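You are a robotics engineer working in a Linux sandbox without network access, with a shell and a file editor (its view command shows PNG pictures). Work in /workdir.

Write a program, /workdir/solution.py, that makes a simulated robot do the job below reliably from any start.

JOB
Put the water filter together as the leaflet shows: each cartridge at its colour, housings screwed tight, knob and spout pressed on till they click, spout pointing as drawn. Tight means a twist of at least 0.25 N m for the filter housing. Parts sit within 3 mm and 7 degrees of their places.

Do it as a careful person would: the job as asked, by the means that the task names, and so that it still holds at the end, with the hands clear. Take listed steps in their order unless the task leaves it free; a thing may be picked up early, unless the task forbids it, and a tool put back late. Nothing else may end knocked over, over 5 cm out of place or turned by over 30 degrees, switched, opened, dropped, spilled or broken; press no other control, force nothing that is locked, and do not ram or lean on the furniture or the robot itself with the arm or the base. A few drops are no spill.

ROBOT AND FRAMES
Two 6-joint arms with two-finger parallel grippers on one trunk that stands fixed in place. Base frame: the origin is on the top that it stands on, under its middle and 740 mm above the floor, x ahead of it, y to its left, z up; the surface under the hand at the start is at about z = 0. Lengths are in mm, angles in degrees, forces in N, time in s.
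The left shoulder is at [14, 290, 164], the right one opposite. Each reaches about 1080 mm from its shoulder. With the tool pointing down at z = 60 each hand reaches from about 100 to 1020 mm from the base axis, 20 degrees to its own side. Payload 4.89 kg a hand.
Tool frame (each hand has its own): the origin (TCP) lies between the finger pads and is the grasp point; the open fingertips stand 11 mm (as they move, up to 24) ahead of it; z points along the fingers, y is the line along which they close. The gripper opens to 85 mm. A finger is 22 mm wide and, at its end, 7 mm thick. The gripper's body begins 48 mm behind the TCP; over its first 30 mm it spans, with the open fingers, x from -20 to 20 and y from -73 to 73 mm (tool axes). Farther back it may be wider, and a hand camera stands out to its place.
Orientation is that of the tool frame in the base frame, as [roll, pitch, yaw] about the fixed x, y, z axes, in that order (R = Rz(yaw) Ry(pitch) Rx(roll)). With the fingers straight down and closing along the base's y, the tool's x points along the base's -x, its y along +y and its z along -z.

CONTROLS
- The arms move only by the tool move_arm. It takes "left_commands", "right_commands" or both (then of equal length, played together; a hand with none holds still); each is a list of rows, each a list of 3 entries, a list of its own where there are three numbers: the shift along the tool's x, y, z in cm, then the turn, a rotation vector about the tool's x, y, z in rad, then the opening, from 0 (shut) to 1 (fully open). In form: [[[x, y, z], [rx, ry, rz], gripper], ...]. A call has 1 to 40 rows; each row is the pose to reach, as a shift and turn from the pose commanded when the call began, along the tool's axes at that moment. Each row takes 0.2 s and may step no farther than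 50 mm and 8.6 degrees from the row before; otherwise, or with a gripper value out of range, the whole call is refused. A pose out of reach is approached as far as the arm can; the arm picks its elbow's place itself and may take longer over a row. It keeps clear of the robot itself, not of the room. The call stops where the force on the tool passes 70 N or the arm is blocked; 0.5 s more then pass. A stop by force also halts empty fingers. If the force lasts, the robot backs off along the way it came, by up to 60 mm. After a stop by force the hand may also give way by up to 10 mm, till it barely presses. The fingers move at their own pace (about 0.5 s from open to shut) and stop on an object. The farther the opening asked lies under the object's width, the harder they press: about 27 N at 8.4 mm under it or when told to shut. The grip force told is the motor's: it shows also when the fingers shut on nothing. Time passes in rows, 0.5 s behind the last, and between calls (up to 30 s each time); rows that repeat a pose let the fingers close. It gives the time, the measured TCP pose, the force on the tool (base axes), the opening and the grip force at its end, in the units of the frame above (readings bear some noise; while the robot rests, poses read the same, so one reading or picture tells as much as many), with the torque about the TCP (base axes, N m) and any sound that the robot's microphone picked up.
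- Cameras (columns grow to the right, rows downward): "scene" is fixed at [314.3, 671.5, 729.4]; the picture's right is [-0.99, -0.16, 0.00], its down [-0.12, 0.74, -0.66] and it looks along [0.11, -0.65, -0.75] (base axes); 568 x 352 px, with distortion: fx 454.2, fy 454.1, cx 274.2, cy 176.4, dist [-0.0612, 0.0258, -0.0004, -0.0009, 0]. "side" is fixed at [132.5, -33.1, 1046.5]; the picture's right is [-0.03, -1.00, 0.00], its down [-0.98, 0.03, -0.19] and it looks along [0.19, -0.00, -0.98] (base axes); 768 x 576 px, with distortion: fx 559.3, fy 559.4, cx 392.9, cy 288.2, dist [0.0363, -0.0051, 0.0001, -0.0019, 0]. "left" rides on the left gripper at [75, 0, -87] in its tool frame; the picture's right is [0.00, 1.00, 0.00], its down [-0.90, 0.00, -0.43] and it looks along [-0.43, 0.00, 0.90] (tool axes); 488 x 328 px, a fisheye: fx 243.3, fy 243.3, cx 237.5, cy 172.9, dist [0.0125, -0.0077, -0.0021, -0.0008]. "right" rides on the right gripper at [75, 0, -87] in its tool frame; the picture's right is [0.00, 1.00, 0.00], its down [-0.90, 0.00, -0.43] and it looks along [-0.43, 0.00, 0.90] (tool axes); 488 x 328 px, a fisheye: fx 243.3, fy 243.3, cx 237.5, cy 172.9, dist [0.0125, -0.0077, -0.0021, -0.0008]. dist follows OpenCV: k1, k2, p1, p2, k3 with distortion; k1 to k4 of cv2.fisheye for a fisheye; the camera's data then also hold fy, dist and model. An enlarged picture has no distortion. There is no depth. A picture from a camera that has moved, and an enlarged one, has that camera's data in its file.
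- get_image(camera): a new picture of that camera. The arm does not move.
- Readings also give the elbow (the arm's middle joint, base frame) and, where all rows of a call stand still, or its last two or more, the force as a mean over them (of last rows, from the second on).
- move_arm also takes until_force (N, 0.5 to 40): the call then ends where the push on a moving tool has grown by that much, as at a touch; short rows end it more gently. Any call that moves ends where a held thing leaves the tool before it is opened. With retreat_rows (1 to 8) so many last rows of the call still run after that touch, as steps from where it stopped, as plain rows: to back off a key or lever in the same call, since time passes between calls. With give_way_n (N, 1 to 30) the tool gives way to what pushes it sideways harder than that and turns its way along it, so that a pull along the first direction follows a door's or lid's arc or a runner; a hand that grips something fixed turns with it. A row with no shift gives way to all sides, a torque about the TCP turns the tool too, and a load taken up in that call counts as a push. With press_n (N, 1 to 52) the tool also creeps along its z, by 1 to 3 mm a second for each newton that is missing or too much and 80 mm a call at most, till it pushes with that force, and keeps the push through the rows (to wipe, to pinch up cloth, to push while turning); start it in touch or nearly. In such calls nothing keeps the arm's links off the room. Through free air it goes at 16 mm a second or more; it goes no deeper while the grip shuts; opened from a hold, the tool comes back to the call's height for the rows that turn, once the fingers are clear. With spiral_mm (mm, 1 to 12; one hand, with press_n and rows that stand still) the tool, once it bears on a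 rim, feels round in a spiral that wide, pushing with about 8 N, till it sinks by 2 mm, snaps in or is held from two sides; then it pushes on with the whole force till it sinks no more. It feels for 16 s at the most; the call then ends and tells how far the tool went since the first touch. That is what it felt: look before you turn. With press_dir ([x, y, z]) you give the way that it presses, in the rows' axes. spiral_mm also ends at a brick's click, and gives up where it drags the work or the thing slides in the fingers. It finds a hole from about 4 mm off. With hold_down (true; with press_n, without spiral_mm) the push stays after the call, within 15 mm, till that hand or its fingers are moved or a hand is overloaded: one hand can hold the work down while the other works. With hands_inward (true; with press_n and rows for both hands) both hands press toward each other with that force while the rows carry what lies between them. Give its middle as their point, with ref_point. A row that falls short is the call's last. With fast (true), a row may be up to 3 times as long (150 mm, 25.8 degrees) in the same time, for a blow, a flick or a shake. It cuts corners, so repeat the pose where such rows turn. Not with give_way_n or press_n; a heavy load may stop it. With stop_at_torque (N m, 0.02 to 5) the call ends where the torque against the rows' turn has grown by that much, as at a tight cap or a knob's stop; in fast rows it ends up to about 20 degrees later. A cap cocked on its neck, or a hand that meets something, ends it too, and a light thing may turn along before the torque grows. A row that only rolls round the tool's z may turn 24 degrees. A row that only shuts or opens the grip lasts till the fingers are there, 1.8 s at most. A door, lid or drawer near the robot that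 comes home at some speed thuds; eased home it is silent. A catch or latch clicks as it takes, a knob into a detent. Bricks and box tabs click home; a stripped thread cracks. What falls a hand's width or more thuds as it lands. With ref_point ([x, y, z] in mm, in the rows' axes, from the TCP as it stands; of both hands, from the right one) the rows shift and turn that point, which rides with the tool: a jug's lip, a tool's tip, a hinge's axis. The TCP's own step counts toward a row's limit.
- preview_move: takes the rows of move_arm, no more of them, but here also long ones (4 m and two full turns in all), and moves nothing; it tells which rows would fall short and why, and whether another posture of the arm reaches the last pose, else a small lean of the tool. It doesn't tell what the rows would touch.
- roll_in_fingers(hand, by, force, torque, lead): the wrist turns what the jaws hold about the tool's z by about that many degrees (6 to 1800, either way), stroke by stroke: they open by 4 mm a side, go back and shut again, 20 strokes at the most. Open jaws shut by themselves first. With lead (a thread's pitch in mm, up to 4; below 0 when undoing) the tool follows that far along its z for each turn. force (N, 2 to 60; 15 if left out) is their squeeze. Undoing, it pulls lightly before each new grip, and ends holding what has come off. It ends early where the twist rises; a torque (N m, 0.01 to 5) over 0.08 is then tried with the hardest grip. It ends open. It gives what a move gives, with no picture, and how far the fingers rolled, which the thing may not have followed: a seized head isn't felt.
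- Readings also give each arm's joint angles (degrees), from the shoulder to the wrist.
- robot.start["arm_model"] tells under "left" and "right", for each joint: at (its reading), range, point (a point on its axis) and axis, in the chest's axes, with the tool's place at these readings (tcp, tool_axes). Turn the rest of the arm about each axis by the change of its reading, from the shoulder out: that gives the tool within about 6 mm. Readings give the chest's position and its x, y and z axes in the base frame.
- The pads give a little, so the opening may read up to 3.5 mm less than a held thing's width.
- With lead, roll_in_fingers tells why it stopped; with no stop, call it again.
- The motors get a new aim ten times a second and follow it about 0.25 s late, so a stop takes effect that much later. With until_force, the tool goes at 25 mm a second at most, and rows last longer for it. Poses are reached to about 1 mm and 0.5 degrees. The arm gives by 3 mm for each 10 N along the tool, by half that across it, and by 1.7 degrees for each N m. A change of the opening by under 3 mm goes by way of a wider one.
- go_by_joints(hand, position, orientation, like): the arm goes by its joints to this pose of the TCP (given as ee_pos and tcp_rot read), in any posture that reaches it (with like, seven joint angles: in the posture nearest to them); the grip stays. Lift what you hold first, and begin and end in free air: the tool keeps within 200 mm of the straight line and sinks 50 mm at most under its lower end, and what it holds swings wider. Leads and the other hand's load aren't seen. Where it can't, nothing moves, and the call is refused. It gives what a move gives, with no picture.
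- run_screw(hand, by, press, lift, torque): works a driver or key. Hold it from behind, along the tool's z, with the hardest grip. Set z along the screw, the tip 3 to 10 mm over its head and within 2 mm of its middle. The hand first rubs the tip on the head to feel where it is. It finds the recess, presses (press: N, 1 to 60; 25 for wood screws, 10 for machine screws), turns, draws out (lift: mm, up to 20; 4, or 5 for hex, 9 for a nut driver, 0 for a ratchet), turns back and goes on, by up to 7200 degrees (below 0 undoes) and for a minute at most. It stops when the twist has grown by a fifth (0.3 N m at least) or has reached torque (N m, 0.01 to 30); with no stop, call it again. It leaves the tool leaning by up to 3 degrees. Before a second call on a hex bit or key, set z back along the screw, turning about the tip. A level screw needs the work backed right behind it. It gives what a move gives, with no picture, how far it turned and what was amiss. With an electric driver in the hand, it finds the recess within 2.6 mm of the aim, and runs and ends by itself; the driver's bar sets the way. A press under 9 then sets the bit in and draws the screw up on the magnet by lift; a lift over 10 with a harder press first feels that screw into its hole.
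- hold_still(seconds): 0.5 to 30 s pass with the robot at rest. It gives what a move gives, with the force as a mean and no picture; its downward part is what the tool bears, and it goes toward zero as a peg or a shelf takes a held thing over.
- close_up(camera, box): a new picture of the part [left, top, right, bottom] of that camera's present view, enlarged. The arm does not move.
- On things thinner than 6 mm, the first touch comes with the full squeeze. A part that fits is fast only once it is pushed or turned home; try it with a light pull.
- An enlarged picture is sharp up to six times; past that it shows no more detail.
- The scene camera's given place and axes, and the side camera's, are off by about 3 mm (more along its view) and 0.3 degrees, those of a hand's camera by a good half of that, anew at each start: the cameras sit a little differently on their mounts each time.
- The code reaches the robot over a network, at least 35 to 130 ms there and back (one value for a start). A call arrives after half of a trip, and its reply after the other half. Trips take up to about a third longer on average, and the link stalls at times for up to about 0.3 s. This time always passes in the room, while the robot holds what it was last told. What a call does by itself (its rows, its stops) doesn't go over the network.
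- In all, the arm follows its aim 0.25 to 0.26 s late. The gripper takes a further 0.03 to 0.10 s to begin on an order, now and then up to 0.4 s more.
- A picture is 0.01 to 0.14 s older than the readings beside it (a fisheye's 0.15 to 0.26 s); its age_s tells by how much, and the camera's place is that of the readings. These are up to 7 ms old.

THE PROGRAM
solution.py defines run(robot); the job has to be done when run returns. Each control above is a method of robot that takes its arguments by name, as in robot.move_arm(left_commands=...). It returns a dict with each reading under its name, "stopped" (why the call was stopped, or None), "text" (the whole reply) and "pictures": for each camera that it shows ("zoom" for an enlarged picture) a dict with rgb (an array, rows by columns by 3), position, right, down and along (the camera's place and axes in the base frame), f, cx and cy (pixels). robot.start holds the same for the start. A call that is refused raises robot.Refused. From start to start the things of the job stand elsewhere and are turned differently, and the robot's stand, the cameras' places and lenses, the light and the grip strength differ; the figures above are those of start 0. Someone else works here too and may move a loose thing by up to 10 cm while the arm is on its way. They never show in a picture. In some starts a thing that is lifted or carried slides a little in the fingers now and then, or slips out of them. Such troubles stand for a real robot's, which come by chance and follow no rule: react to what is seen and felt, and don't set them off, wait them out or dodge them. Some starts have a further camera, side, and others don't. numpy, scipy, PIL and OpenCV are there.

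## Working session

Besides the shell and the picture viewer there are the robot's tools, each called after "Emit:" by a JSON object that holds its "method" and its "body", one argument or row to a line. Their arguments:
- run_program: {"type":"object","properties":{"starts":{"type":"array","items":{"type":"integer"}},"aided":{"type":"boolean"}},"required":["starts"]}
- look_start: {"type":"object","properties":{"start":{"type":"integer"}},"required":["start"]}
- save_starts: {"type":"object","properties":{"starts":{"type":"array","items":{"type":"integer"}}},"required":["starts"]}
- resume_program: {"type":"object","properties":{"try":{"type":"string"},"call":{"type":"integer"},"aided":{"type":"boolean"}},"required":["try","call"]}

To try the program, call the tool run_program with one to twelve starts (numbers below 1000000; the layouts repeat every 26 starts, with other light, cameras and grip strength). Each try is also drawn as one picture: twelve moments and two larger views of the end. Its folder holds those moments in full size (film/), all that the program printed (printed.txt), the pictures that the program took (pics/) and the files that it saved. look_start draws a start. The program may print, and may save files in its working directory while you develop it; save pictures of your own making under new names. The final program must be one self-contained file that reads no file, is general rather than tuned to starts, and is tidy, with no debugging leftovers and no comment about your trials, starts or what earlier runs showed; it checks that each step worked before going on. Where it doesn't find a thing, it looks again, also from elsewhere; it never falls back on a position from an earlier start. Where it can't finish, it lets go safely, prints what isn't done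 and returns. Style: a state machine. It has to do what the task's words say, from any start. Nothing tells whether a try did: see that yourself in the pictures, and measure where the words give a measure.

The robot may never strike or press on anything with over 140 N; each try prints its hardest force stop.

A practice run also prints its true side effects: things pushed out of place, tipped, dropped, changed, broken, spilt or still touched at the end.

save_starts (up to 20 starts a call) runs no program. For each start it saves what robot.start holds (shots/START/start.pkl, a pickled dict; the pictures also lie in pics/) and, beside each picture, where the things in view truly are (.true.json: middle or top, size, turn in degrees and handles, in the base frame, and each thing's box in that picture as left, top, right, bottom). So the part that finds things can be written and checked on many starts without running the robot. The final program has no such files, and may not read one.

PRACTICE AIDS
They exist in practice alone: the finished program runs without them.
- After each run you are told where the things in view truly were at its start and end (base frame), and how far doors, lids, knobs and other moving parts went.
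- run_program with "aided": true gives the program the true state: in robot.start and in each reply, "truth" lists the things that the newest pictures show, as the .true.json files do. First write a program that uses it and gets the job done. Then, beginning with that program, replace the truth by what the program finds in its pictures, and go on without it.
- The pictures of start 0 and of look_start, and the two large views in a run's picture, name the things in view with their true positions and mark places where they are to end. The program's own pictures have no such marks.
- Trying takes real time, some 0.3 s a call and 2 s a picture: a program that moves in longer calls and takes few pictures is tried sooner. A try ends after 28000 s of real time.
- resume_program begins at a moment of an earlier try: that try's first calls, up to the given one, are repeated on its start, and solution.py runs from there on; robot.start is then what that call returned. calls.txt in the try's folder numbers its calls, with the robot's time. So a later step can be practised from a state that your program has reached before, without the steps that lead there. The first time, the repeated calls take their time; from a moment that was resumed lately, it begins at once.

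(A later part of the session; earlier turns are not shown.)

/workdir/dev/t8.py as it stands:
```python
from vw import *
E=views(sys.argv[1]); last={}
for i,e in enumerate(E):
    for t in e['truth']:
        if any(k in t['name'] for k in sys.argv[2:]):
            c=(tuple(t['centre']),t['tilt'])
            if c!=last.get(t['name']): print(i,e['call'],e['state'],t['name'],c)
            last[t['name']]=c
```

Emit:
{"method": "run_program", "body": {
  "starts": [1,2,4,6,7,10,15,18,21,23],
  "aided": true
}}

```text
start 1: the program ran to its end; ended at 1012 s after 338 calls; force stops 0; side effects: wf spout is still touched; picture: runs/026_start1/film.png
truly, at the start (base frame, mm): filter seal middle [276.0, 183.0, 20.0], turned 70.0 degrees; sediment cartridge middle [459.0, 297.0, 45.0], turned -116.0 degrees; filter seal middle [250.0, 113.0, 20.0], turned 70.0 degrees; carbon cartridge middle [364.0, 296.0, 45.0], turned -101.0 degrees; filter seal middle [225.0, 42.0, 20.0], turned 70.0 degrees; mineral cartridge middle [426.0, 365.0, 45.0], turned -71.0 degrees; filter housing middle [204.0, -219.0, 59.0], turned 5.0 degrees; filter housing middle [326.0, -338.0, 59.0], turned 22.0 degrees; filter housing middle [290.0, -166.0, 59.0], turned -64.0 degrees; filter spout middle [495.0, -338.0, 101.0], turned -71.0 degrees; filter tap knob middle [166.0, -60.0, 12.0], turned -107.0 degrees; spout holder middle [486.0, -310.0, 23.0], turned -96.0 degrees; water filter leaflet middle [631.0, 15.0, 133.0], turned -83.0 degrees; tall plate hoop middle [506.0, -580.0, 64.0], turned -90.0 degrees; tall plate hoop middle [464.0, -580.0, 64.0], turned -90.0 degrees; tall plate hoop middle [422.0, -580.0, 64.0], turned -90.0 degrees
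truly, at the end (base frame, mm): filter seal middle [276.0, 183.0, 20.0], turned 70.0 degrees; sediment cartridge middle [459.0, 297.0, 45.0], turned -116.0 degrees; filter seal middle [250.0, 113.0, 20.0], turned 70.0 degrees; carbon cartridge middle [364.0, 296.0, 45.0], turned -101.0 degrees; filter seal middle [225.0, 42.0, 20.0], turned 70.0 degrees; mineral cartridge middle [426.0, 365.0, 45.0], turned -71.0 degrees; filter housing middle [404.0, -22.0, 94.0], turned 21.0 degrees; filter housing middle [404.0, 63.0, 94.0], turned 128.0 degrees; filter housing middle [405.0, 148.0, 94.0], turned -63.0 degrees; filter spout middle [596.0, -227.0, 82.0], turned 51.0 degrees; filter tap knob middle [376.0, -110.0, 47.0], turned -108.0 degrees; spout holder middle [485.0, -309.0, 23.0], turned -96.0 degrees; water filter leaflet middle [648.0, 12.0, 133.0], turned -79.0 degrees; water filter base middle [412.0, 28.0, 32.0], turned -90.0 degrees; tall plate hoop middle [506.0, -580.0, 64.0], turned -90.0 degrees; tall plate hoop middle [464.0, -580.0, 64.0], turned -90.0 degrees
plan hkP
DROP spout [ 481. -194.   75.]
carry: dropped on purpose
align: the spout is not to be made out in the fingers
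align: the spout is not to be made out in the fingers
insert: the spout does not find its seat
align: the spout is not to be made out in the fingers
insert: the spout does not find its seat
align: the spout is not to be made out in the fingers
insert: the spout does not find its seat
align: the spout is not to be made out in the fingers
align: the spout is not to be made out in the fingers
align: the spout is not to be made out in the fingers
align: the spout is not to be made out in the fingers
align: the spout is not to be made out in the fingers
finish: the right arm did not get to its goal: stopped in row 4 (right hand): the arm was blocked (hand on something outside); the commanded pose is now the measured one
Not done: the spout at (138, 24) on the base.
t 1011.7 real 2555 calls 338

start 2: the program ran to its end; ended at 1015 s after 343 calls; force stops 0; side effects: none; picture: runs/026_start2/film.png
truly, at the start (base frame, mm): filter seal middle [272.0, 210.0, 20.0], turned 61.0 degrees; sediment cartridge middle [435.0, 365.0, 45.0], turned -126.0 degrees; filter seal middle [235.0, 144.0, 20.0], turned 61.0 degrees; carbon cartridge middle [584.0, 423.0, 45.0], turned -154.0 degrees; filter seal middle [198.0, 79.0, 20.0], turned 61.0 degrees; mineral cartridge middle [293.0, 376.0, 45.0], turned 126.0 degrees; filter housing middle [247.0, -111.0, 59.0], turned 94.0 degrees; filter housing middle [367.0, -249.0, 59.0], turned 120.0 degrees; filter housing middle [375.0, -149.0, 59.0], turned 125.0 degrees; filter spout middle [549.0, -219.0, 101.0], turned -39.0 degrees; filter tap knob middle [306.0, -11.0, 12.0], turned 164.0 degrees; spout holder middle [526.0, -201.0, 23.0], turned -64.0 degrees; water filter leaflet middle [638.0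, 146.0, 133.0], turned -90.0 degrees; tall plate hoop middle [506.0, -480.0, 64.0], turned -90.0 degrees; tall plate hoop middle [464.0, -480.0, 64.0], turned -90.0 degrees; tall plate hoop middle [422.0, -480.0, 64.0], turned -90.0 degrees
truly, at the end (base frame, mm): filter seal middle [272.0, 210.0, 20.0], turned 61.0 degrees; sediment cartridge middle [435.0, 365.0, 45.0], turned -126.0 degrees; filter seal middle [235.0, 144.0, 20.0], turned 61.0 degrees; carbon cartridge middle [584.0, 423.0, 45.0], turned -154.0 degrees; filter seal middle [198.0, 79.0, 20.0], turned 61.0 degrees; mineral cartridge middle [293.0, 376.0, 45.0], turned 126.0 degrees; filter housing middle [404.0, 249.0, 94.0], turned 97.0 degrees; filter housing middle [404.0, 164.0, 94.0], turned 76.0 degrees; filter housing middle [403.0, 79.0, 94.0], turned 80.0 degrees; filter spout middle [420.0, -36.0, 114.0], turned -102.0 degrees; filter tap knob middle [374.0, -9.0, 47.0], turned -149.0 degrees; water filter base middle [411.0, 129.0, 32.0], turned -91.0 degrees; spout holder middle [525.0, -201.0, 23.0], turned -64.0 degrees; water filter leaflet middle [638.0, 146.0, 133.0], turned -90.0 degrees; seal board middle [235.0, 144.0, 9.0], turned -119.0 degrees
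plan hkP
DROP spout [ 471. -131.   73.]
carry: dropped on purpose

  File "solution.py", line 2064, in state
    try: out = inner(self)
               ~~~~~^^^^^^
  File "solution.py", line 1957, in release
    self.let_go()
    ~~~~~~~~~~~^^
  File "solution.py", line 1687, in let_go
    arm.withdraw(backward=self.holds_tube)
    ~~~~~~~~~~~~^^^^^^^^^^^^^^^^^^^^^^^^^^
  File "solution.py", line 1328, in withdraw
    for goal in (self.aim.raised(HOVER), self.aim @ Pose((0, 0, -HOVER)))[backward:]:
                ~~~~~~~~~~~~~~~~~~~~~~~~~~~~~~~~~~~~~~~~~~~~~~~~~~~~~~~~~^^^^^^^^^^^
TypeError: slice indices must be integers or None or have an __index__ method

t 1014.8 real 2667 calls 343

start 4: the program ran to its end; ended at 1984 s after 507 calls; force stops 0; side effects: none; picture: runs/026_start4/film.png
truly, at the start (base frame, mm): filter seal middle [275.0, 312.0, 20.0], turned 90.0 degrees; sediment cartridge middle [450.0, 488.0, 45.0], turned 30.0 degrees; filter seal middle [275.0, 237.0, 20.0], turned 90.0 degrees; carbon cartridge middle [506.0, 386.0, 45.0], turned 169.0 degrees; filter seal middle [275.0, 162.0, 20.0], turned 90.0 degrees; mineral cartridge middle [440.0, 398.0, 45.0], turned 166.0 degrees; filter housing middle [203.0, -86.0, 59.0], turned -62.0 degrees; filter housing middle [296.0, -131.0, 59.0], turned 110.0 degrees; filter housing middle [383.0, -73.0, 59.0], turned -173.0 degrees; filter spout middle [581.0, -111.0, 101.0], turned -87.0 degrees; filter tap knob middle [265.0, 10.0, 12.0], turned 170.0 degrees; spout holder middle [580.0, -82.0, 23.0], turned -112.0 degrees; water filter leaflet middle [663.0, 230.0, 133.0], turned -90.0 degrees; water filter base middle [413.0, 180.0, 32.0], turned -90.0 degrees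; seal board middle [275.0, 237.0, 9.0], turned -90.0 degrees
truly, at the end (base frame, mm): filter seal middle [275.0, 312.0, 20.0], turned 90.0 degrees; sediment cartridge middle [450.0, 488.0, 45.0], turned 30.0 degrees; filter seal middle [275.0, 237.0, 20.0], turned 90.0 degrees; carbon cartridge middle [506.0, 386.0, 45.0], turned 169.0 degrees; filter seal middle [275.0, 162.0, 20.0], turned 90.0 degrees; mineral cartridge middle [440.0, 398.0, 45.0], turned 166.0 degrees; filter housing middle [404.0, 300.0, 94.0], turned 15.0 degrees; filter housing middle [403.0, 130.0, 94.0], turned -55.0 degrees; filter housing middle [404.0, 215.0, 94.0], turned -142.0 degrees; filter spout middle [461.0, -3.0, 30.0], turned 169.0 degrees; filter tap knob middle [375.0, 42.0, 47.0], turned -9.0 degrees
plan hkP
grasp: the fingers met something on their way to the spout
trace: no spout is to be seen
shove: no hand can reach the spout
grasp: the fingers did not close on the spout
inspect: the spout is not where it seemed to be
trace: no spout is to be seen
inspect: the spout is not where it seemed to be
inspect: the spout is not where it seemed to be
inspect: the spout is not where it seemed to be
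inspect: the spout is not where it seemed to be
trace: no spout is to be seen
Not done: the spout at (138, 24) on the base.
t 1983.7 real 4426 calls 507

start 6: the program ran to its end; ended at 1209 s after 306 calls; force stops 0; side effects: none; picture: runs/026_start6/film.png
truly, at the start (base frame, mm): filter seal middle [139.0, 208.0, 20.0], turned 96.0 degrees; sediment cartridge middle [192.0, 506.0, 45.0], turned -105.0 degrees; filter seal middle [147.0, 133.0, 20.0], turned 96.0 degrees; carbon cartridge middle [351.0, 408.0, 45.0], turned -99.0 degrees; filter seal middle [155.0, 58.0, 20.0], turned 96.0 degrees; mineral cartridge middle [139.0, 315.0, 45.0], turned -156.0 degrees; filter housing middle [112.0, -161.0, 59.0], turned -129.0 degrees; filter housing middle [209.0, -284.0, 59.0], turned -155.0 degrees; filter housing middle [266.0, -188.0, 59.0], turned 162.0 degrees; filter spout middle [386.0, -210.0, 101.0], turned -87.0 degrees; filter tap knob middle [170.0, -21.0, 12.0], turned -61.0 degrees; water filter leaflet middle [560.0, 40.0, 133.0], turned -93.0 degrees; spout holder middle [385.0, -181.0, 23.0], turned -112.0 degrees; water filter base middle [313.0, 80.0, 32.0], turned -90.0 degrees
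truly, at the end (base frame, mm): filter seal middle [139.0, 208.0, 20.0], turned 96.0 degrees; sediment cartridge middle [192.0, 506.0, 45.0], turned -105.0 degrees; filter seal middle [147.0, 133.0, 20.0], turned 96.0 degrees; carbon cartridge middle [351.0, 408.0, 45.0], turned -99.0 degrees; filter seal middle [155.0, 58.0, 20.0], turned 96.0 degrees; mineral cartridge middle [139.0, 315.0, 45.0], turned -156.0 degrees; filter housing middle [304.0, 114.0, 94.0], turned -128.0 degrees; filter housing middle [303.0, 29.0, 94.0], turned 47.0 degrees; filter housing middle [305.0, 199.0, 94.0], turned 149.0 degrees; filter spout middle [361.0, -101.0, 14.0], turned 11.0 degrees; filter tap knob middle [274.0, -59.0, 47.0], turned -76.0 degrees; water filter base middle [311.0, 79.0, 32.0], turned -91.0 degrees; spout holder middle [387.0, -184.0, 23.0], turned -114.0 degrees; water filter leaflet middle [560.0, 40.0, 133.0], turned -93.0 degrees; seal board middle [147.0, 133.0, 9.0], turned -84.0 degrees
plan hkP
DROP spout [ 370. -182.   70.]
carry: dropped on purpose
inspect: the spout is not where it seemed to be
aim: the spout is not where it was seen
aim: the spout is not where it was seen

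  File "solution.py", line 2064, in state
    try: out = inner(self)
               ~~~~~^^^^^^
  File "solution.py", line 1957, in release
    self.let_go()
    ~~~~~~~~~~~^^
  File "solution.py", line 1687, in let_go
    arm.withdraw(backward=self.holds_tube)
    ~~~~~~~~~~~~^^^^^^^^^^^^^^^^^^^^^^^^^^
  File "solution.py", line 1328, in withdraw
    for goal in (self.aim.raised(HOVER), self.aim @ Pose((0, 0, -HOVER)))[backward:]:
                ~~~~~~~~~~~~~~~~~~~~~~~~~~~~~~~~~~~~~~~~~~~~~~~~~~~~~~~~~^^^^^^^^^^^
TypeError: slice indices must be integers or None or have an __index__ method

t 1208.5 real 3092 calls 306

start 7: the program ran to its end; ended at 711 s after 205 calls; force stops 0; side effects: none; picture: runs/026_start7/film.png
truly, at the start (base frame, mm): filter seal middle [259.0, 277.0, 20.0], turned 94.0 degrees; sediment cartridge middle [339.0, 529.0, 45.0], turned 56.0 degrees; filter seal middle [264.0, 203.0, 20.0], turned 94.0 degrees; carbon cartridge middle [499.0, 406.0, 45.0], turned -95.0 degrees; filter seal middle [268.0, 128.0, 20.0], turned 94.0 degrees; mineral cartridge middle [297.0, 401.0, 45.0], turned 172.0 degrees; filter housing middle [281.0, -13.0, 59.0], turned -94.0 degrees; filter housing middle [305.0, -150.0, 59.0], turned 136.0 degrees; filter housing middle [409.0, -55.0, 59.0], turned 91.0 degrees; filter spout middle [522.0, -175.0, 101.0], turned -87.0 degrees; filter tap knob middle [269.0, 51.0, 12.0], turned 118.0 degrees; water filter leaflet middle [630.0, 152.0, 133.0], turned -85.0 degrees; spout holder middle [520.0, -146.0, 23.0], turned -112.0 degrees; water filter base middle [413.0, 180.0, 32.0], turned -90.0 degrees; seal board middle [264.0, 203.0, 9.0], turned -86.0 degrees
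truly, at the end (base frame, mm): filter seal middle [259.0, 277.0, 20.0], turned 94.0 degrees; sediment cartridge middle [339.0, 529.0, 45.0], turned 56.0 degrees; filter seal middle [264.0, 203.0, 20.0], turned 94.0 degrees; carbon cartridge middle [499.0, 406.0, 45.0], turned -95.0 degrees; filter seal middle [268.0, 128.0, 20.0], turned 94.0 degrees; mineral cartridge middle [297.0, 401.0, 45.0], turned 172.0 degrees; filter housing middle [403.0, 300.0, 94.0], turned -94.0 degrees; filter housing middle [403.0, 130.0, 94.0], turned 106.0 degrees; filter housing middle [403.0, 215.0, 94.0], turned 121.0 degrees; filter spout middle [438.0, 41.0, 33.0], turned 113.0 degrees; filter tap knob middle [375.0, 42.0, 47.0], turned 88.0 degrees; water filter base middle [411.0, 180.0, 32.0], turned -90.0 degrees; seal board middle [264.0, 203.0, 9.0], turned -86.0 degrees; spout holder middle [521.0, -146.0, 23.0], turned -112.0 degrees; water filter leaflet middle [630.0, 152.0, 133.0], turned -85.0 degrees
plan hkP
DROP spout [ 526. -161.   70.]
carry: dropped on purpose

  File "solution.py", line 2064, in state
    try: out = inner(self)
               ~~~~~^^^^^^
  File "solution.py", line 1957, in release
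    self.let_go()
    ~~~~~~~~~~~^^
  File "solution.py", line 1687, in let_go
    arm.withdraw(backward=self.holds_tube)
    ~~~~~~~~~~~~^^^^^^^^^^^^^^^^^^^^^^^^^^
  File "solution.py", line 1328, in withdraw
    for goal in (self.aim.raised(HOVER), self.aim @ Pose((0, 0, -HOVER)))[backward:]:
                ~~~~~~~~~~~~~~~~~~~~~~~~~~~~~~~~~~~~~~~~~~~~~~~~~~~~~~~~~^^^^^^^^^^^
TypeError: slice indices must be integers or None or have an __index__ method

t 710.7 real 1772 calls 205

start 10: the program ran to its end; ended at 2261 s after 557 calls; force stops 0; side effects: none; picture: runs/026_start10/film.png
truly, at the start (base frame, mm): filter seal middle [223.0, 73.0, 20.0], turned 107.0 degrees; sediment cartridge middle [419.0, 291.0, 45.0], turned 78.0 degrees; filter seal middle [244.0, 2.0, 20.0], turned 107.0 degrees; carbon cartridge middle [512.0, 155.0, 45.0], turned -149.0 degrees; filter seal middle [266.0, -70.0, 20.0], turned 107.0 degrees; mineral cartridge middle [284.0, 223.0, 45.0], turned -140.0 degrees; filter housing middle [277.0, -325.0, 59.0], turned 88.0 degrees; filter housing middle [414.0, -326.0, 59.0], turned 33.0 degrees; filter housing middle [365.0, -204.0, 59.0], turned 70.0 degrees; filter spout middle [520.0, -342.0, 101.0], turned -93.0 degrees; filter tap knob middle [276.0, -211.0, 12.0], turned 77.0 degrees; water filter leaflet middle [657.0, 49.0, 133.0], turned -88.0 degrees; tall plate hoop middle [506.0, -580.0, 64.0], turned -90.0 degrees; tall plate hoop middle [464.0, -580.0, 64.0], turned -90.0 degrees; tall plate hoop middle [422.0, -580.0, 64.0], turned -90.0 degrees; low plate hoop middle [378.0, -580.0, 46.0], turned -90.0 degrees
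truly, at the end (base frame, mm): filter seal middle [223.0, 73.0, 20.0], turned 107.0 degrees; sediment cartridge middle [419.0, 291.0, 45.0], turned 78.0 degrees; filter seal middle [244.0, 2.0, 20.0], turned 107.0 degrees; carbon cartridge middle [512.0, 155.0, 45.0], turned -149.0 degrees; filter seal middle [266.0, -70.0, 20.0], turned 107.0 degrees; mineral cartridge middle [284.0, 223.0, 45.0], turned -140.0 degrees; filter housing middle [405.0, -22.0, 94.0], turned 118.0 degrees; filter housing middle [406.0, 63.0, 94.0], turned 168.0 degrees; filter housing middle [408.0, 148.0, 94.0], turned 71.0 degrees; filter spout middle [465.0, -202.0, 23.0], turned 9.0 degrees; filter tap knob middle [375.0, -109.0, 47.0], turned 106.0 degrees
plan hkP
DROP spout [ 425. -135.   76.]
carry: dropped on purpose
inspect: the spout is not where it seemed to be
inspect: the spout is not where it seemed to be
trace: no spout is to be seen
trace: no spout is to be seen
shove: no hand can reach the spout
inspect: the spout is not where it seemed to be
aim: the spout is not where it was seen
inspect: the spout is not where it seemed to be
shove: no hand can reach the spout
trace: no spout is to be seen
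trace: no spout is to be seen
aim: the spout is not where it was seen
Not done: the spout at (138, 24) on the base.
t 2261.2 real 4966 calls 557

start 15: the program ran to its end; ended at 631 s after 194 calls; force stops 0; side effects: wf spout is still touched; picture: runs/026_start15/film.png
truly, at the start (base frame, mm): filter seal middle [158.0, 151.0, 20.0], turned 83.0 degrees; sediment cartridge middle [307.0, 507.0, 45.0], turned -122.0 degrees; filter seal middle [149.0, 77.0, 20.0], turned 83.0 degrees; carbon cartridge middle [401.0, 351.0, 45.0], turned 36.0 degrees; filter seal middle [140.0, 2.0, 20.0], turned 83.0 degrees; mineral cartridge middle [224.0, 413.0, 45.0], turned -103.0 degrees; filter housing middle [208.0, -211.0, 59.0], turned -96.0 degrees; filter housing middle [322.0, -278.0, 59.0], turned -31.0 degrees; filter housing middle [347.0, -125.0, 59.0], turned 136.0 degrees; filter spout middle [508.0, -210.0, 101.0], turned -88.0 degrees; filter tap knob middle [221.0, -133.0, 12.0], turned 64.0 degrees; water filter leaflet middle [557.0, 180.0, 133.0], turned -91.0 degrees; spout holder middle [507.0, -181.0, 23.0], turned -113.0 degrees; tall plate hoop middle [406.0, -480.0, 64.0], turned -90.0 degrees; tall plate hoop middle [364.0, -480.0, 64.0], turned -90.0 degrees; tall plate hoop middle [322.0, -480.0, 64.0], turned -90.0 degrees
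truly, at the end (base frame, mm): filter seal middle [158.0, 151.0, 20.0], turned 83.0 degrees; sediment cartridge middle [307.0, 507.0, 45.0], turned -122.0 degrees; filter seal middle [149.0, 77.0, 20.0], turned 83.0 degrees; carbon cartridge middle [401.0, 351.0, 45.0], turned 36.0 degrees; filter seal middle [140.0, 2.0, 20.0], turned 83.0 degrees; mineral cartridge middle [224.0, 413.0, 45.0], turned -103.0 degrees; filter housing middle [303.0, 80.0, 94.0], turned 10.0 degrees; filter housing middle [304.0, 250.0, 94.0], turned -31.0 degrees; filter housing middle [304.0, 165.0, 94.0], turned 106.0 degrees; filter spout middle [342.0, -38.0, 94.0], turned -53.0 degrees; filter tap knob middle [275.0, -8.0, 47.0], turned 62.0 degrees; water filter base middle [311.0, 129.0, 32.0], turned -90.0 degrees; seal board middle [149.0, 77.0, 9.0], turned -97.0 degrees; spout holder middle [506.0, -184.0, 23.0], turned -112.0 degrees; water filter leaflet middle [557.0, 180.0, 133.0], turned -91.0 degrees
plan hkP
DROP spout [414. -73.  71.]
carry: dropped on purpose
align: the spout is not to be made out in the fingers

  File "solution.py", line 2064, in state
    try: out = inner(self)
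               ~~~~~^^^^^^
  File "solution.py", line 1957, in release
    self.let_go()
    ~~~~~~~~~~~^^
  File "solution.py", line 1687, in let_go
    arm.withdraw(backward=self.holds_tube)
    ~~~~~~~~~~~~^^^^^^^^^^^^^^^^^^^^^^^^^^
  File "solution.py", line 1328, in withdraw
    for goal in (self.aim.raised(HOVER), self.aim @ Pose((0, 0, -HOVER)))[backward:]:
                ~~~~~~~~~~~~~~~~~~~~~~~~~~~~~~~~~~~~~~~~~~~~~~~~~~~~~~~~~^^^^^^^^^^^
TypeError: slice indices must be integers or None or have an __index__ method

t 631.4 real 1538 calls 194

start 18: the program ran to its end; ended at 1600 s after 628 calls; force stops 0; side effects: none; picture: runs/026_start18/film.png
truly, at the start (base frame, mm): filter seal middle [210.0, 159.0, 20.0], turned 102.0 degrees; sediment cartridge middle [286.0, 337.0, 45.0], turned 21.0 degrees; filter seal middle [226.0, 86.0, 20.0], turned 102.0 degrees; carbon cartridge middle [436.0, 324.0, 45.0], turned -54.0 degrees; filter seal middle [241.0, 12.0, 20.0], turned 102.0 degrees; mineral cartridge middle [192.0, 363.0, 45.0], turned -47.0 degrees; filter housing middle [153.0, -172.0, 59.0], turned 42.0 degrees; filter housing middle [334.0, -280.0, 59.0], turned 167.0 degrees; filter housing middle [312.0, -180.0, 59.0], turned 55.0 degrees; filter spout middle [445.0, -268.0, 101.0], turned -60.0 degrees; filter tap knob middle [74.0, 24.0, 12.0], turned -71.0 degrees; water filter leaflet middle [615.0, 19.0, 133.0], turned -92.0 degrees; spout holder middle [431.0, -242.0, 23.0], turned -85.0 degrees; water filter base middle [363.0, 80.0, 32.0], turned -90.0 degrees; tall plate hoop middle [456.0, -530.0, 64.0], turned -90.0 degrees; tall plate hoop middle [414.0, -530.0, 64.0], turned -90.0 degrees
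truly, at the end (base frame, mm): filter seal middle [234.0, 224.0, 25.0], turned -172.0 degrees; sediment cartridge middle [286.0, 337.0, 45.0], turned 21.0 degrees; filter seal middle [222.0, 85.0, 20.0], turned 103.0 degrees; carbon cartridge middle [436.0, 324.0, 45.0], turned -54.0 degrees; filter seal middle [240.0, 12.0, 20.0], turned 104.0 degrees; mineral cartridge middle [192.0, 363.0, 45.0], turned -47.0 degrees; filter housing middle [353.0, 115.0, 94.0], turned -19.0 degrees; filter housing middle [354.0, 200.0, 94.0], turned 167.0 degrees; filter housing middle [269.0, 164.0, 27.0], turned 5.0 degrees; filter spout middle [445.0, -268.0, 101.0], turned -60.0 degrees; filter tap knob middle [74.0, 24.0, 12.0], turned -71.0 degrees
plan hkP
check: the housing is not to be seen on its seat
choose: no housing is to be seen
choose: no housing is to be seen
choose: no housing is to be seen
choose: no housing is to be seen
choose: no housing is to be seen
choose: no housing is to be seen
choose: no housing is to be seen
choose: no housing is to be seen
choose: no housing is to be seen
choose: no housing is to be seen
choose: no housing is to be seen
choose: no housing is to be seen
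choose: no housing is to be seen
Not done: the housing at (50, 0) on the base.
Not done: the knob at (138, -28) on the base.
Not done: the spout at (138, 24) on the base.
t 1599.6 real 3355 calls 628

start 21: the program ran to its end; ended at 899 s after 296 calls; force stops 0; side effects: none; picture: runs/026_start21/film.png
truly, at the start (base frame, mm): filter seal middle [180.0, 241.0, 20.0], turned 81.0 degrees; sediment cartridge middle [232.0, 433.0, 45.0], turned 13.0 degrees; filter seal middle [169.0, 167.0, 20.0], turned 81.0 degrees; carbon cartridge middle [431.0, 393.0, 45.0], turned 137.0 degrees; filter seal middle [157.0, 92.0, 20.0], turned 81.0 degrees; mineral cartridge middle [369.0, 311.0, 45.0], turned -32.0 degrees; filter housing middle [111.0, -162.0, 59.0], turned 49.0 degrees; filter housing middle [304.0, -267.0, 59.0], turned 78.0 degrees; filter housing middle [315.0, -161.0, 59.0], turned 77.0 degrees; filter spout middle [477.0, -215.0, 101.0], turned -68.0 degrees; filter tap knob middle [78.0, 59.0, 12.0], turned -43.0 degrees; water filter leaflet middle [537.0, 103.0, 133.0], turned -85.0 degrees; spout holder middle [466.0, -188.0, 23.0], turned -93.0 degrees; water filter base middle [313.0, 80.0, 32.0], turned -90.0 degrees
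truly, at the end (base frame, mm): filter seal middle [180.0, 241.0, 20.0], turned 81.0 degrees; sediment cartridge middle [232.0, 433.0, 45.0], turned 13.0 degrees; filter seal middle [169.0, 167.0, 20.0], turned 81.0 degrees; carbon cartridge middle [431.0, 393.0, 45.0], turned 137.0 degrees; filter seal middle [157.0, 92.0, 20.0], turned 81.0 degrees; mineral cartridge middle [369.0, 311.0, 45.0], turned -32.0 degrees; filter housing middle [304.0, 200.0, 94.0], turned 51.0 degrees; filter housing middle [303.0, 115.0, 94.0], turned 48.0 degrees; filter housing middle [303.0, 30.0, 94.0], turned 110.0 degrees; filter spout middle [316.0, -153.0, 24.0], turned -12.0 degrees; filter tap knob middle [274.0, -58.0, 47.0], turned 91.0 degrees; spout holder middle [466.0, -188.0, 23.0], turned -93.0 degrees; water filter base middle [311.0, 80.0, 32.0], turned -90.0 degrees; seal board middle [169.0, 167.0, 9.0], turned -99.0 degrees; water filter leaflet middle [537.0, 103.0, 133.0], turned -85.0 degrees; hoop holder middle [320.0, -530.0, 15.0], turned -90.0 degrees
plan hkP
DROP spout [319. -71.  76.]
carry: dropped on purpose
shove: no hand can reach the spout
align: the spout is not to be made out in the fingers
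align: the spout is not to be made out in the fingers
align: the spout is not to be made out in the fingers
align: the spout is not to be made out in the fingers
align: the spout is not to be made out in the fingers
align: the spout is not to be made out in the fingers
align: the spout is not to be made out in the fingers
align: the spout is not to be made out in the fingers
align: the spout is not to be made out in the fingers
align: the spout is not to be made out in the fingers
align: the spout is not to be made out in the fingers
  File "solution.py", line 2064, in state
    try: out = inner(self)
               ~~~~~^^^^^^
  File "solution.py", line 1895, in set_down
    self.let_go()
    ~~~~~~~~~~~^^
  File "solution.py", line 1687, in let_go
    arm.withdraw(backward=self.holds_tube)
    ~~~~~~~~~~~~^^^^^^^^^^^^^^^^^^^^^^^^^^
  File "solution.py", line 1328, in withdraw
    for goal in (self.aim.raised(HOVER), self.aim @ Pose((0, 0, -HOVER)))[backward:]:
                ~~~~~~~~~~~~~~~~~~~~~~~~~~~~~~~~~~~~~~~~~~~~~~~~~~~~~~~~~^^^^^^^^^^^
TypeError: slice indices must be integers or None or have an __index__ method

t 899.1 real 2432 calls 296

start 23: the program ran to its end; ended at 1404 s after 393 calls; force stops 0; side effects: wf spout is still touched; picture: runs/026_start23/film.png
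truly, at the start (base frame, mm): filter seal middle [238.0, 219.0, 20.0], turned 71.0 degrees; sediment cartridge middle [282.0, 321.0, 45.0], turned -89.0 degrees; filter seal middle [213.0, 148.0, 20.0], turned 71.0 degrees; carbon cartridge middle [457.0, 325.0, 45.0], turned 60.0 degrees; filter seal middle [189.0, 77.0, 20.0], turned 71.0 degrees; mineral cartridge middle [370.0, 313.0, 45.0], turned -87.0 degrees; filter housing middle [240.0, -159.0, 59.0], turned -158.0 degrees; filter housing middle [236.0, -293.0, 59.0], turned -16.0 degrees; filter housing middle [374.0, -154.0, 59.0], turned -90.0 degrees; filter spout middle [549.0, -250.0, 101.0], turned -70.0 degrees; filter tap knob middle [136.0, -30.0, 12.0], turned -100.0 degrees; spout holder middle [540.0, -223.0, 23.0], turned -95.0 degrees; water filter leaflet middle [616.0, 101.0, 133.0], turned -89.0 degrees; water filter base middle [363.0, 80.0, 32.0], turned -90.0 degrees; tall plate hoop middle [456.0, -530.0, 64.0], turned -90.0 degrees
truly, at the end (base frame, mm): filter seal middle [238.0, 219.0, 20.0], turned 71.0 degrees; sediment cartridge middle [282.0, 321.0, 45.0], turned -89.0 degrees; filter seal middle [213.0, 148.0, 20.0], turned 71.0 degrees; carbon cartridge middle [457.0, 325.0, 45.0], turned 60.0 degrees; filter seal middle [189.0, 77.0, 20.0], turned 71.0 degrees; mineral cartridge middle [370.0, 313.0, 45.0], turned -87.0 degrees; filter housing middle [354.0, 199.0, 94.0], turned -158.0 degrees; filter housing middle [354.0, 29.0, 94.0], turned -28.0 degrees; filter housing middle [354.0, 114.0, 94.0], turned -59.0 degrees; filter spout middle [343.0, -92.0, 126.0], turned -117.0 degrees; filter tap knob middle [326.0, -59.0, 47.0], turned 154.0 degrees; water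 filter base middle [362.0, 79.0, 32.0], turned -90.0 degrees; seal board middle [213.0, 148.0, 9.0], turned -109.0 degrees; spout holder middle [540.0, -223.0, 23.0], turned -95.0 degrees; water filter leaflet middle [616.0, 101.0, 133.0], turned -89.0 degrees
plan hkP
DROP spout [370. -69.  77.]
carry: dropped on purpose
inspect: the spout is not where it seemed to be
aim: the spout is not where it was seen
aim: the spout is not where it was seen
insert: the spout does not find its seat
insert: the spout does not find its seat
insert: the spout does not find its seat

  File "solution.py", line 2064, in state
    try: out = inner(self)
               ~~~~~^^^^^^
  File "solution.py", line 1957, in release
    self.let_go()
    ~~~~~~~~~~~^^
  File "solution.py", line 1687, in let_go
    arm.withdraw(backward=self.holds_tube)
    ~~~~~~~~~~~~^^^^^^^^^^^^^^^^^^^^^^^^^^
  File "solution.py", line 1328, in withdraw
    for goal in (self.aim.raised(HOVER), self.aim @ Pose((0, 0, -HOVER)))[backward:]:
                ~~~~~~~~~~~~~~~~~~~~~~~~~~~~~~~~~~~~~~~~~~~~~~~~~~~~~~~~~^^^^^^^^^^^
TypeError: slice indices must be integers or None or have an __index__ method

t 1403.8 real 3571 calls 393
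```

```bash
cd /workdir; grep -n "^!!!" runs/026_start18/log.txt | head -2; n=$(grep -n "^!!!" runs/026_start18/log.txt | head -1 | cut -d: -f1); sed -n "$((n-38)),$((n+8))p" runs/026_start18/log.txt | cut -c1-230; echo; n=$(grep -n "^!!!" runs/026_start4/log.txt | head -1 | cut -d: -f1); sed -n "$((n-14)),$((n+22))p" runs/026_start4/log.txt | cut -c1-230
```

```text
98:!!! check Setback the housing is not to be seen on its seat
162:!!! choose Setback no housing is to be seen
   #57 r0 {'hand': 'right', 'by': 1500, 'force': 20, 'torque': 0.4, 'lead': 3} [354.0, 200.4, 144.3] [-179.9, 0.0, 79.8] F [0.3, 0.3, 0.6] Mz 0.02 gap 66.4 fingers rolled: 1000.0 | strokes: 7
   #58 r0 {'hand': 'right', 'by': 1500, 'force': 20, 'torque': 0.4, 'lead': 3} [353.9, 200.3, 144.3] [179.8, 0.0, 167.6] F [0.2, -0.3, -0.1] Mz -0.01 gap 67.2 fingers rolled: 64.0 | strokes: 3 | stopped: the twist at the wrist ros
RELEASE [6 housing sb0] t=174 real=267 #58
   #59 r1  [353.9, 200.2, 144.3] [179.8, 0.0, 167.6] F [-0.1, -0.2, 0.5] Mz 0.02 gap 73.2 
   #61 r6  [353.3, 199.4, 204.4] [179.8, 0.0, 167.6] F [-0.6, -0.2, 0.1] Mz 0.0 gap 73.2 
CHECK [6 housing sb0] t=176 real=270 #61
   #62 look 16
     fit v16 base sup 0.87 ev 155 at [354.8  80.7   0. ] moved [-0.9  0.4  0. ] turned 0.1 err [1.3 0.7 0. ] tilt 0.0/0  (1)
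     fit v16 housing sup 0.68 ev 54 at [355.1 200.7  34.9] moved [ 0.4 -0.   0.3] turned 0.1 err [ 1.2  0.5 -0.6] tilt 0.1/0  (1)
CHOOSE [6 housing sb0] t=176 real=272 #62
CHOOSE [7 housing sb0] t=176 real=272 #62
   #64 r12  [311.1, -179.8, 167.4] [179.9, 0.2, 180.0] F [-0.3, -0.4, -0.4] Mz 0.01 gap 73.2 
     grasp right SEAT slant 0 cost 14 [ 311.2 -179.8  107. ]
AIM [7 housing sb0] t=182 real=277 #64
   #65 look 17
     fit v17 housing sup 0.74 ev 71 at [ 313.4 -180.1    0. ] moved [ 2.1 -0.3  0. ] turned 0.0 err [ 1.4 -0.1 -0.5] tilt 0.0/0  (1)
GRASP [7 housing sb0] t=182 real=279 #66
   #67 r1  [313.3, -179.6, 156.4] [-180.0, 0.1, 180.0] F [-0.1, 0.1, 0.0] Mz -0.02 gap 73.2 
   #68 r10 {'until_force': 4} [313.7, -179.8, 106.8] [-180.0, 0.1, 180.0] F [0.1, 0.7, -0.5] Mz -0.01 gap 73.2 
   #69 r1  [313.7, -179.8, 107.0] [-179.8, -0.2, 180.0] F [0.2, -0.3, 0.0] Mz 0.01 gap 53.2 
   #70 r4  [313.1, -180.1, 154.7] [-179.8, -0.1, 180.0] F [-0.3, -0.3, -0.5] Mz -0.02 gap 53.2 
CARRY [7 housing sb0] t=188 real=286 #70
   #72 r10  [355.7, 115.7, 185.5] [-179.8, -0.5, 149.8] F [-0.5, 0.8, -0.8] Mz 0.01 gap 53.2 
ALIGN [7 housing sb0] t=191 real=290 #72
   #73 look 18
     fit v18 housing HELD sup 0.43 ev 56 at [358.3 114.8  77.9] moved [-3.9  0.2  0.7] turned 2.2 err [ 2.6 -0.3 -0.6] tilt 1.8/0  (1)
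     fit v18 base sup 0.89 ev 106 at [354.6  80.8   0. ] moved [-0.2  0.1  0. ] turned 0.0 err [1.1 0.8 0. ] tilt 0.0/0  (1)
INSERT [7 housing sb0] t=191 real=293 #73
   #74 r1  [355.4, 115.2, 180.0] [-179.9, -2.3, 149.8] F [0.4, -0.1, -0.6] Mz 0.01 gap 53.2 
   #75 r4 {'until_force': 3} [354.5, 114.6, 164.5] [-179.9, -2.4, 149.8] F [-0.3, 0.4, -1.5] Mz 0.01 gap 53.2 
   #76 r15 {'until_force': 3} [354.7, 115.2, 154.5] [180.0, -2.4, 149.8] F [0.3, -0.2, -0.1] Mz 0.03 gap 53.2 stopped in row 8 (right hand): touch
RELEASE [7 housing sb0] t=196 real=301 #76
   #77 r1  [354.7, 115.2, 154.5] [180.0, -2.4, 149.8] F [-0.1, 0.1, 0.2] Mz -0.01 gap 73.7 
   #79 r6  [354.6, 114.9, 214.4] [180.0, -2.4, 149.8] F [0.7, 0.6, 0.0] Mz 0.03 gap 73.7 
CHECK [7 housing sb0] t=199 real=305 #79
   #80 look 19
     fit v19 base sup 0.82 ev 92 at [354.5  81.    0. ] moved [-0.1  0.2  0. ] turned 0.1 err [1.  0.9 0. ] tilt 0.0/0  (1)
     fit v19 housing sup 0.00 ev -27 at [354.5 116.   34.6] moved [0. 0. 0.] turned 0.0 err [  0.5 -84.   -0.9] tilt 0.0/0  (1)
!!! check Setback the housing is not to be seen on its seat
RECOVER [7 housing sb1] t=199 real=307 #80
   #82 r6  [354.4, 115.5, 274.1] [180.0, -2.4, 149.8] F [0.3, -0.1, 0.0] Mz -0.02 gap 73.7 
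SURVEY [7 housing sb1] t=202 real=309 #82
   #84 r15  [111.3, -178.2, 622.8] [179.9, -0.2, -135.0] F [-0.2, 0.6, -0.2] Mz -0.03 gap 73.7 
   #86 l11  [386.5, 239.5, 429.0] [-179.8, -15.3, 180.0] F [-0.4, 0.5, 0.1] Mz 0.01 gap 85.0 
   #87 look 20
   #89 l11  [109.8, 179.5, 621.1] [-179.9, 0.0, 135.0] F [-0.9, -0.8, 0.4] Mz 0.01 gap 85.0 
   #91 r10  [385.2, -139.3, 430.9] [-180.0, -15.0, 180.0] F [0.9, 0.0, 0.3] Mz -0.02 gap 73.7 

     fit v25 base sup 0.79 ev 92 at [404.6 179.5   0. ] moved [-0.2 -0.1  0. ] turned 0.0 err [ 1.1 -0.5 -0. ] tilt 0.0/0  (1)
     fit v25 knob sup 0.94 ev 30 at [376.1  41.9  34.5] moved [-0.2  0.4 -0.5] turned 0.1 err [ 1.1 -0.1 -0.5] tilt 0.1/0  (1)
CHOOSE [9 knob sb0] t=391 real=543 #121
CHOOSE [10 spout sb0] t=391 real=543 #121
   #123 l8  [582.3, -84.2, 208.2] [179.8, -0.3, 168.0] F [1.7, 0.5, 0.1] Mz -0.01 gap 27.5 
     grasp left SEAT slant 0 cost 34 [582.7 -83.  148.6]
AIM [10 spout sb0] t=393 real=546 #123
   #124 look 26
     fit v26 spout holder sup 0.69 ev 52 at [580.8 -82.    0. ] moved [1.1 0.3 0. ] turned 0.2 err [ 0.8 -0.   0. ] tilt 0.0/0  (1)
   #125 look 27
     fit v27 spout sup 0.28 ev 14 at [581.3 -82.4  20. ] moved [ 0.5 -0.4  0. ] turned 1.0 err [27.3 23.3  0. ] tilt 0.0/1  (1)
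GRASP [10 spout sb0] t=393 real=551 #126
   #127 l1  [585.0, -83.6, 200.2] [-179.9, 0.0, 169.1] F [0.1, 0.1, 6.0] Mz 0.0 gap 27.9 
   #128 l10 {'until_force': 4} [585.5, -84.0, 200.2] [-179.8, 0.1, 169.2] F [-0.4, -0.2, 1.0] Mz -0.01 gap 27.9 stopped in row 2 (left hand): touch
!!! grasp Setback the fingers met something on their way to the spout
RECOVER [10 spout sb1] t=397 real=553 #128
   #130 l6  [584.7, -83.1, 259.5] [179.8, 0.0, 169.1] F [0.8, -0.2, -0.1] Mz 0.0 gap 27.9 
SURVEY [10 spout sb1] t=398 real=555 #130
   #132 l12  [384.5, 239.0, 431.1] [179.8, -14.8, 180.0] F [0.0, 0.8, 0.7] Mz 0.03 gap 27.9 
   #133 look 28
   #135 l11  [110.7, 178.5, 622.1] [179.8, -0.2, 134.8] F [0.3, -0.6, -0.3] Mz -0.01 gap 27.6 
   #137 r10  [385.7, -139.9, 430.0] [-179.9, -15.4, -179.8] F [0.3, 0.1, 0.6] Mz 0.03 gap 85.3 
   #138 look 29
     scene base [404. 179.   0.]; leaflet [570. 239.   0.]; seal boar [276. 237.   0.]; spout hol [582. -82.   0.]; seal [278. 313.  17.]; seal [276. 237.  17.]; seal [277. 163.  17.]; yellow ca [452. 489.   0.]; green car [440. 4
CHOOSE [10 spout sb1] t=407 real=567 #138
TRACE [10 spout sb1] t=407 real=567 #138
   #140 r11  [687.7, -47.3, 213.8] [-179.9, 0.0, -150.2] F [0.5, -0.2, -0.7] Mz 0.0 gap 85.3 
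   #141 look 30
   #142 look 31
     fit v31 spout sup 0.16 ev 18 at [ 791.7 -144.8   13.2] moved [ -4.1 -65.5   0.1] turned 179.6 err [228.5  48.6 -74.8] tilt 80.6/2  (1)
   #144 r20  [111.7, -180.1, 621.3] [179.8, 0.1, -135.1] F [-0.2, -0.3, 0.2] Mz -0.03 gap 85.3 
   #146 l14  [342.2, 206.9, 213.8] [-179.9, -0.2, 149.9] F [0.7, -0.6, 0.0] Mz -0.01 gap 85.1 
   #147 look 32
   #148 look 33
     fit v33 spout sup 0.29 ev 31 at [308.2 197.    6.5] moved [  1.2 -82.4  -6.6] turned 175.2 err [-301.7  388.4  -85.6] tilt 82.1/2  (1)
   #150 l10  [275.0, 33.9, 212.7] [179.7, -0.3, 89.9] F [-0.4, -0.2, -0.8] Mz 0.0 gap 85.1 
   #151 look 34
```

```bash
cd /workdir && python3 dev/t8.py 026_start4 spout | head -12; python3 dev/t8.py 026_start18 housing | head -12; python3 dev/vw.py 3 660 026_start18:18 026_start18:19 026_start18:20 026_start4:26 026_start4:27 026_start4:29
```

```text
0 5 survey filter spout ((581.0, -111.0, 101.0), 1)
2 13 calibrate spout holder ((580.0, -82.0, 23.0), 0)
28 133 survey filter spout ((582.0, -111.0, 101.0), 2)
48 197 inspect filter spout ((582.0, -112.0, 100.0), 3)
50 201 inspect filter spout ((576.0, -79.0, 102.0), 2)
50 201 inspect spout holder ((587.0, -54.0, 23.0), 0)
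52 208 aim filter spout ((461.0, -3.0, 30.0), 94)
52 208 aim spout holder ((563.0, -41.0, 23.0), 0)
0 5 survey filter housing ((153.0, -172.0, 59.0), 0)
0 5 survey filter housing ((334.0, -280.0, 59.0), 0)
0 5 survey filter housing ((312.0, -180.0, 59.0), 0)
1 10 survey filter housing ((153.0, -172.0, 59.0), 0)
1 10 survey filter housing ((334.0, -280.0, 59.0), 0)
1 10 survey filter housing ((312.0, -180.0, 59.0), 0)
2 13 calibrate filter housing ((153.0, -172.0, 59.0), 0)
2 13 calibrate filter housing ((334.0, -280.0, 59.0), 0)
2 13 calibrate filter housing ((312.0, -180.0, 59.0), 0)
3 14 calibrate filter housing ((153.0, -172.0, 59.0), 0)
3 14 calibrate filter housing ((334.0, -280.0, 59.0), 0)
3 14 calibrate filter housing ((312.0, -180.0, 59.0), 0)Traceback (most recent call last):
  File "/workdir/dev/t8.py", line 7, in <module>
    if c!=last.get(t['name']): print(i,e['call'],e['state'],t['name'],c)
                               ~~~~~^^^^^^^^^^^^^^^^^^^^^^^^^^^^^^^^^^^^
BrokenPipeError: [Errno 32] Broken pipe
```

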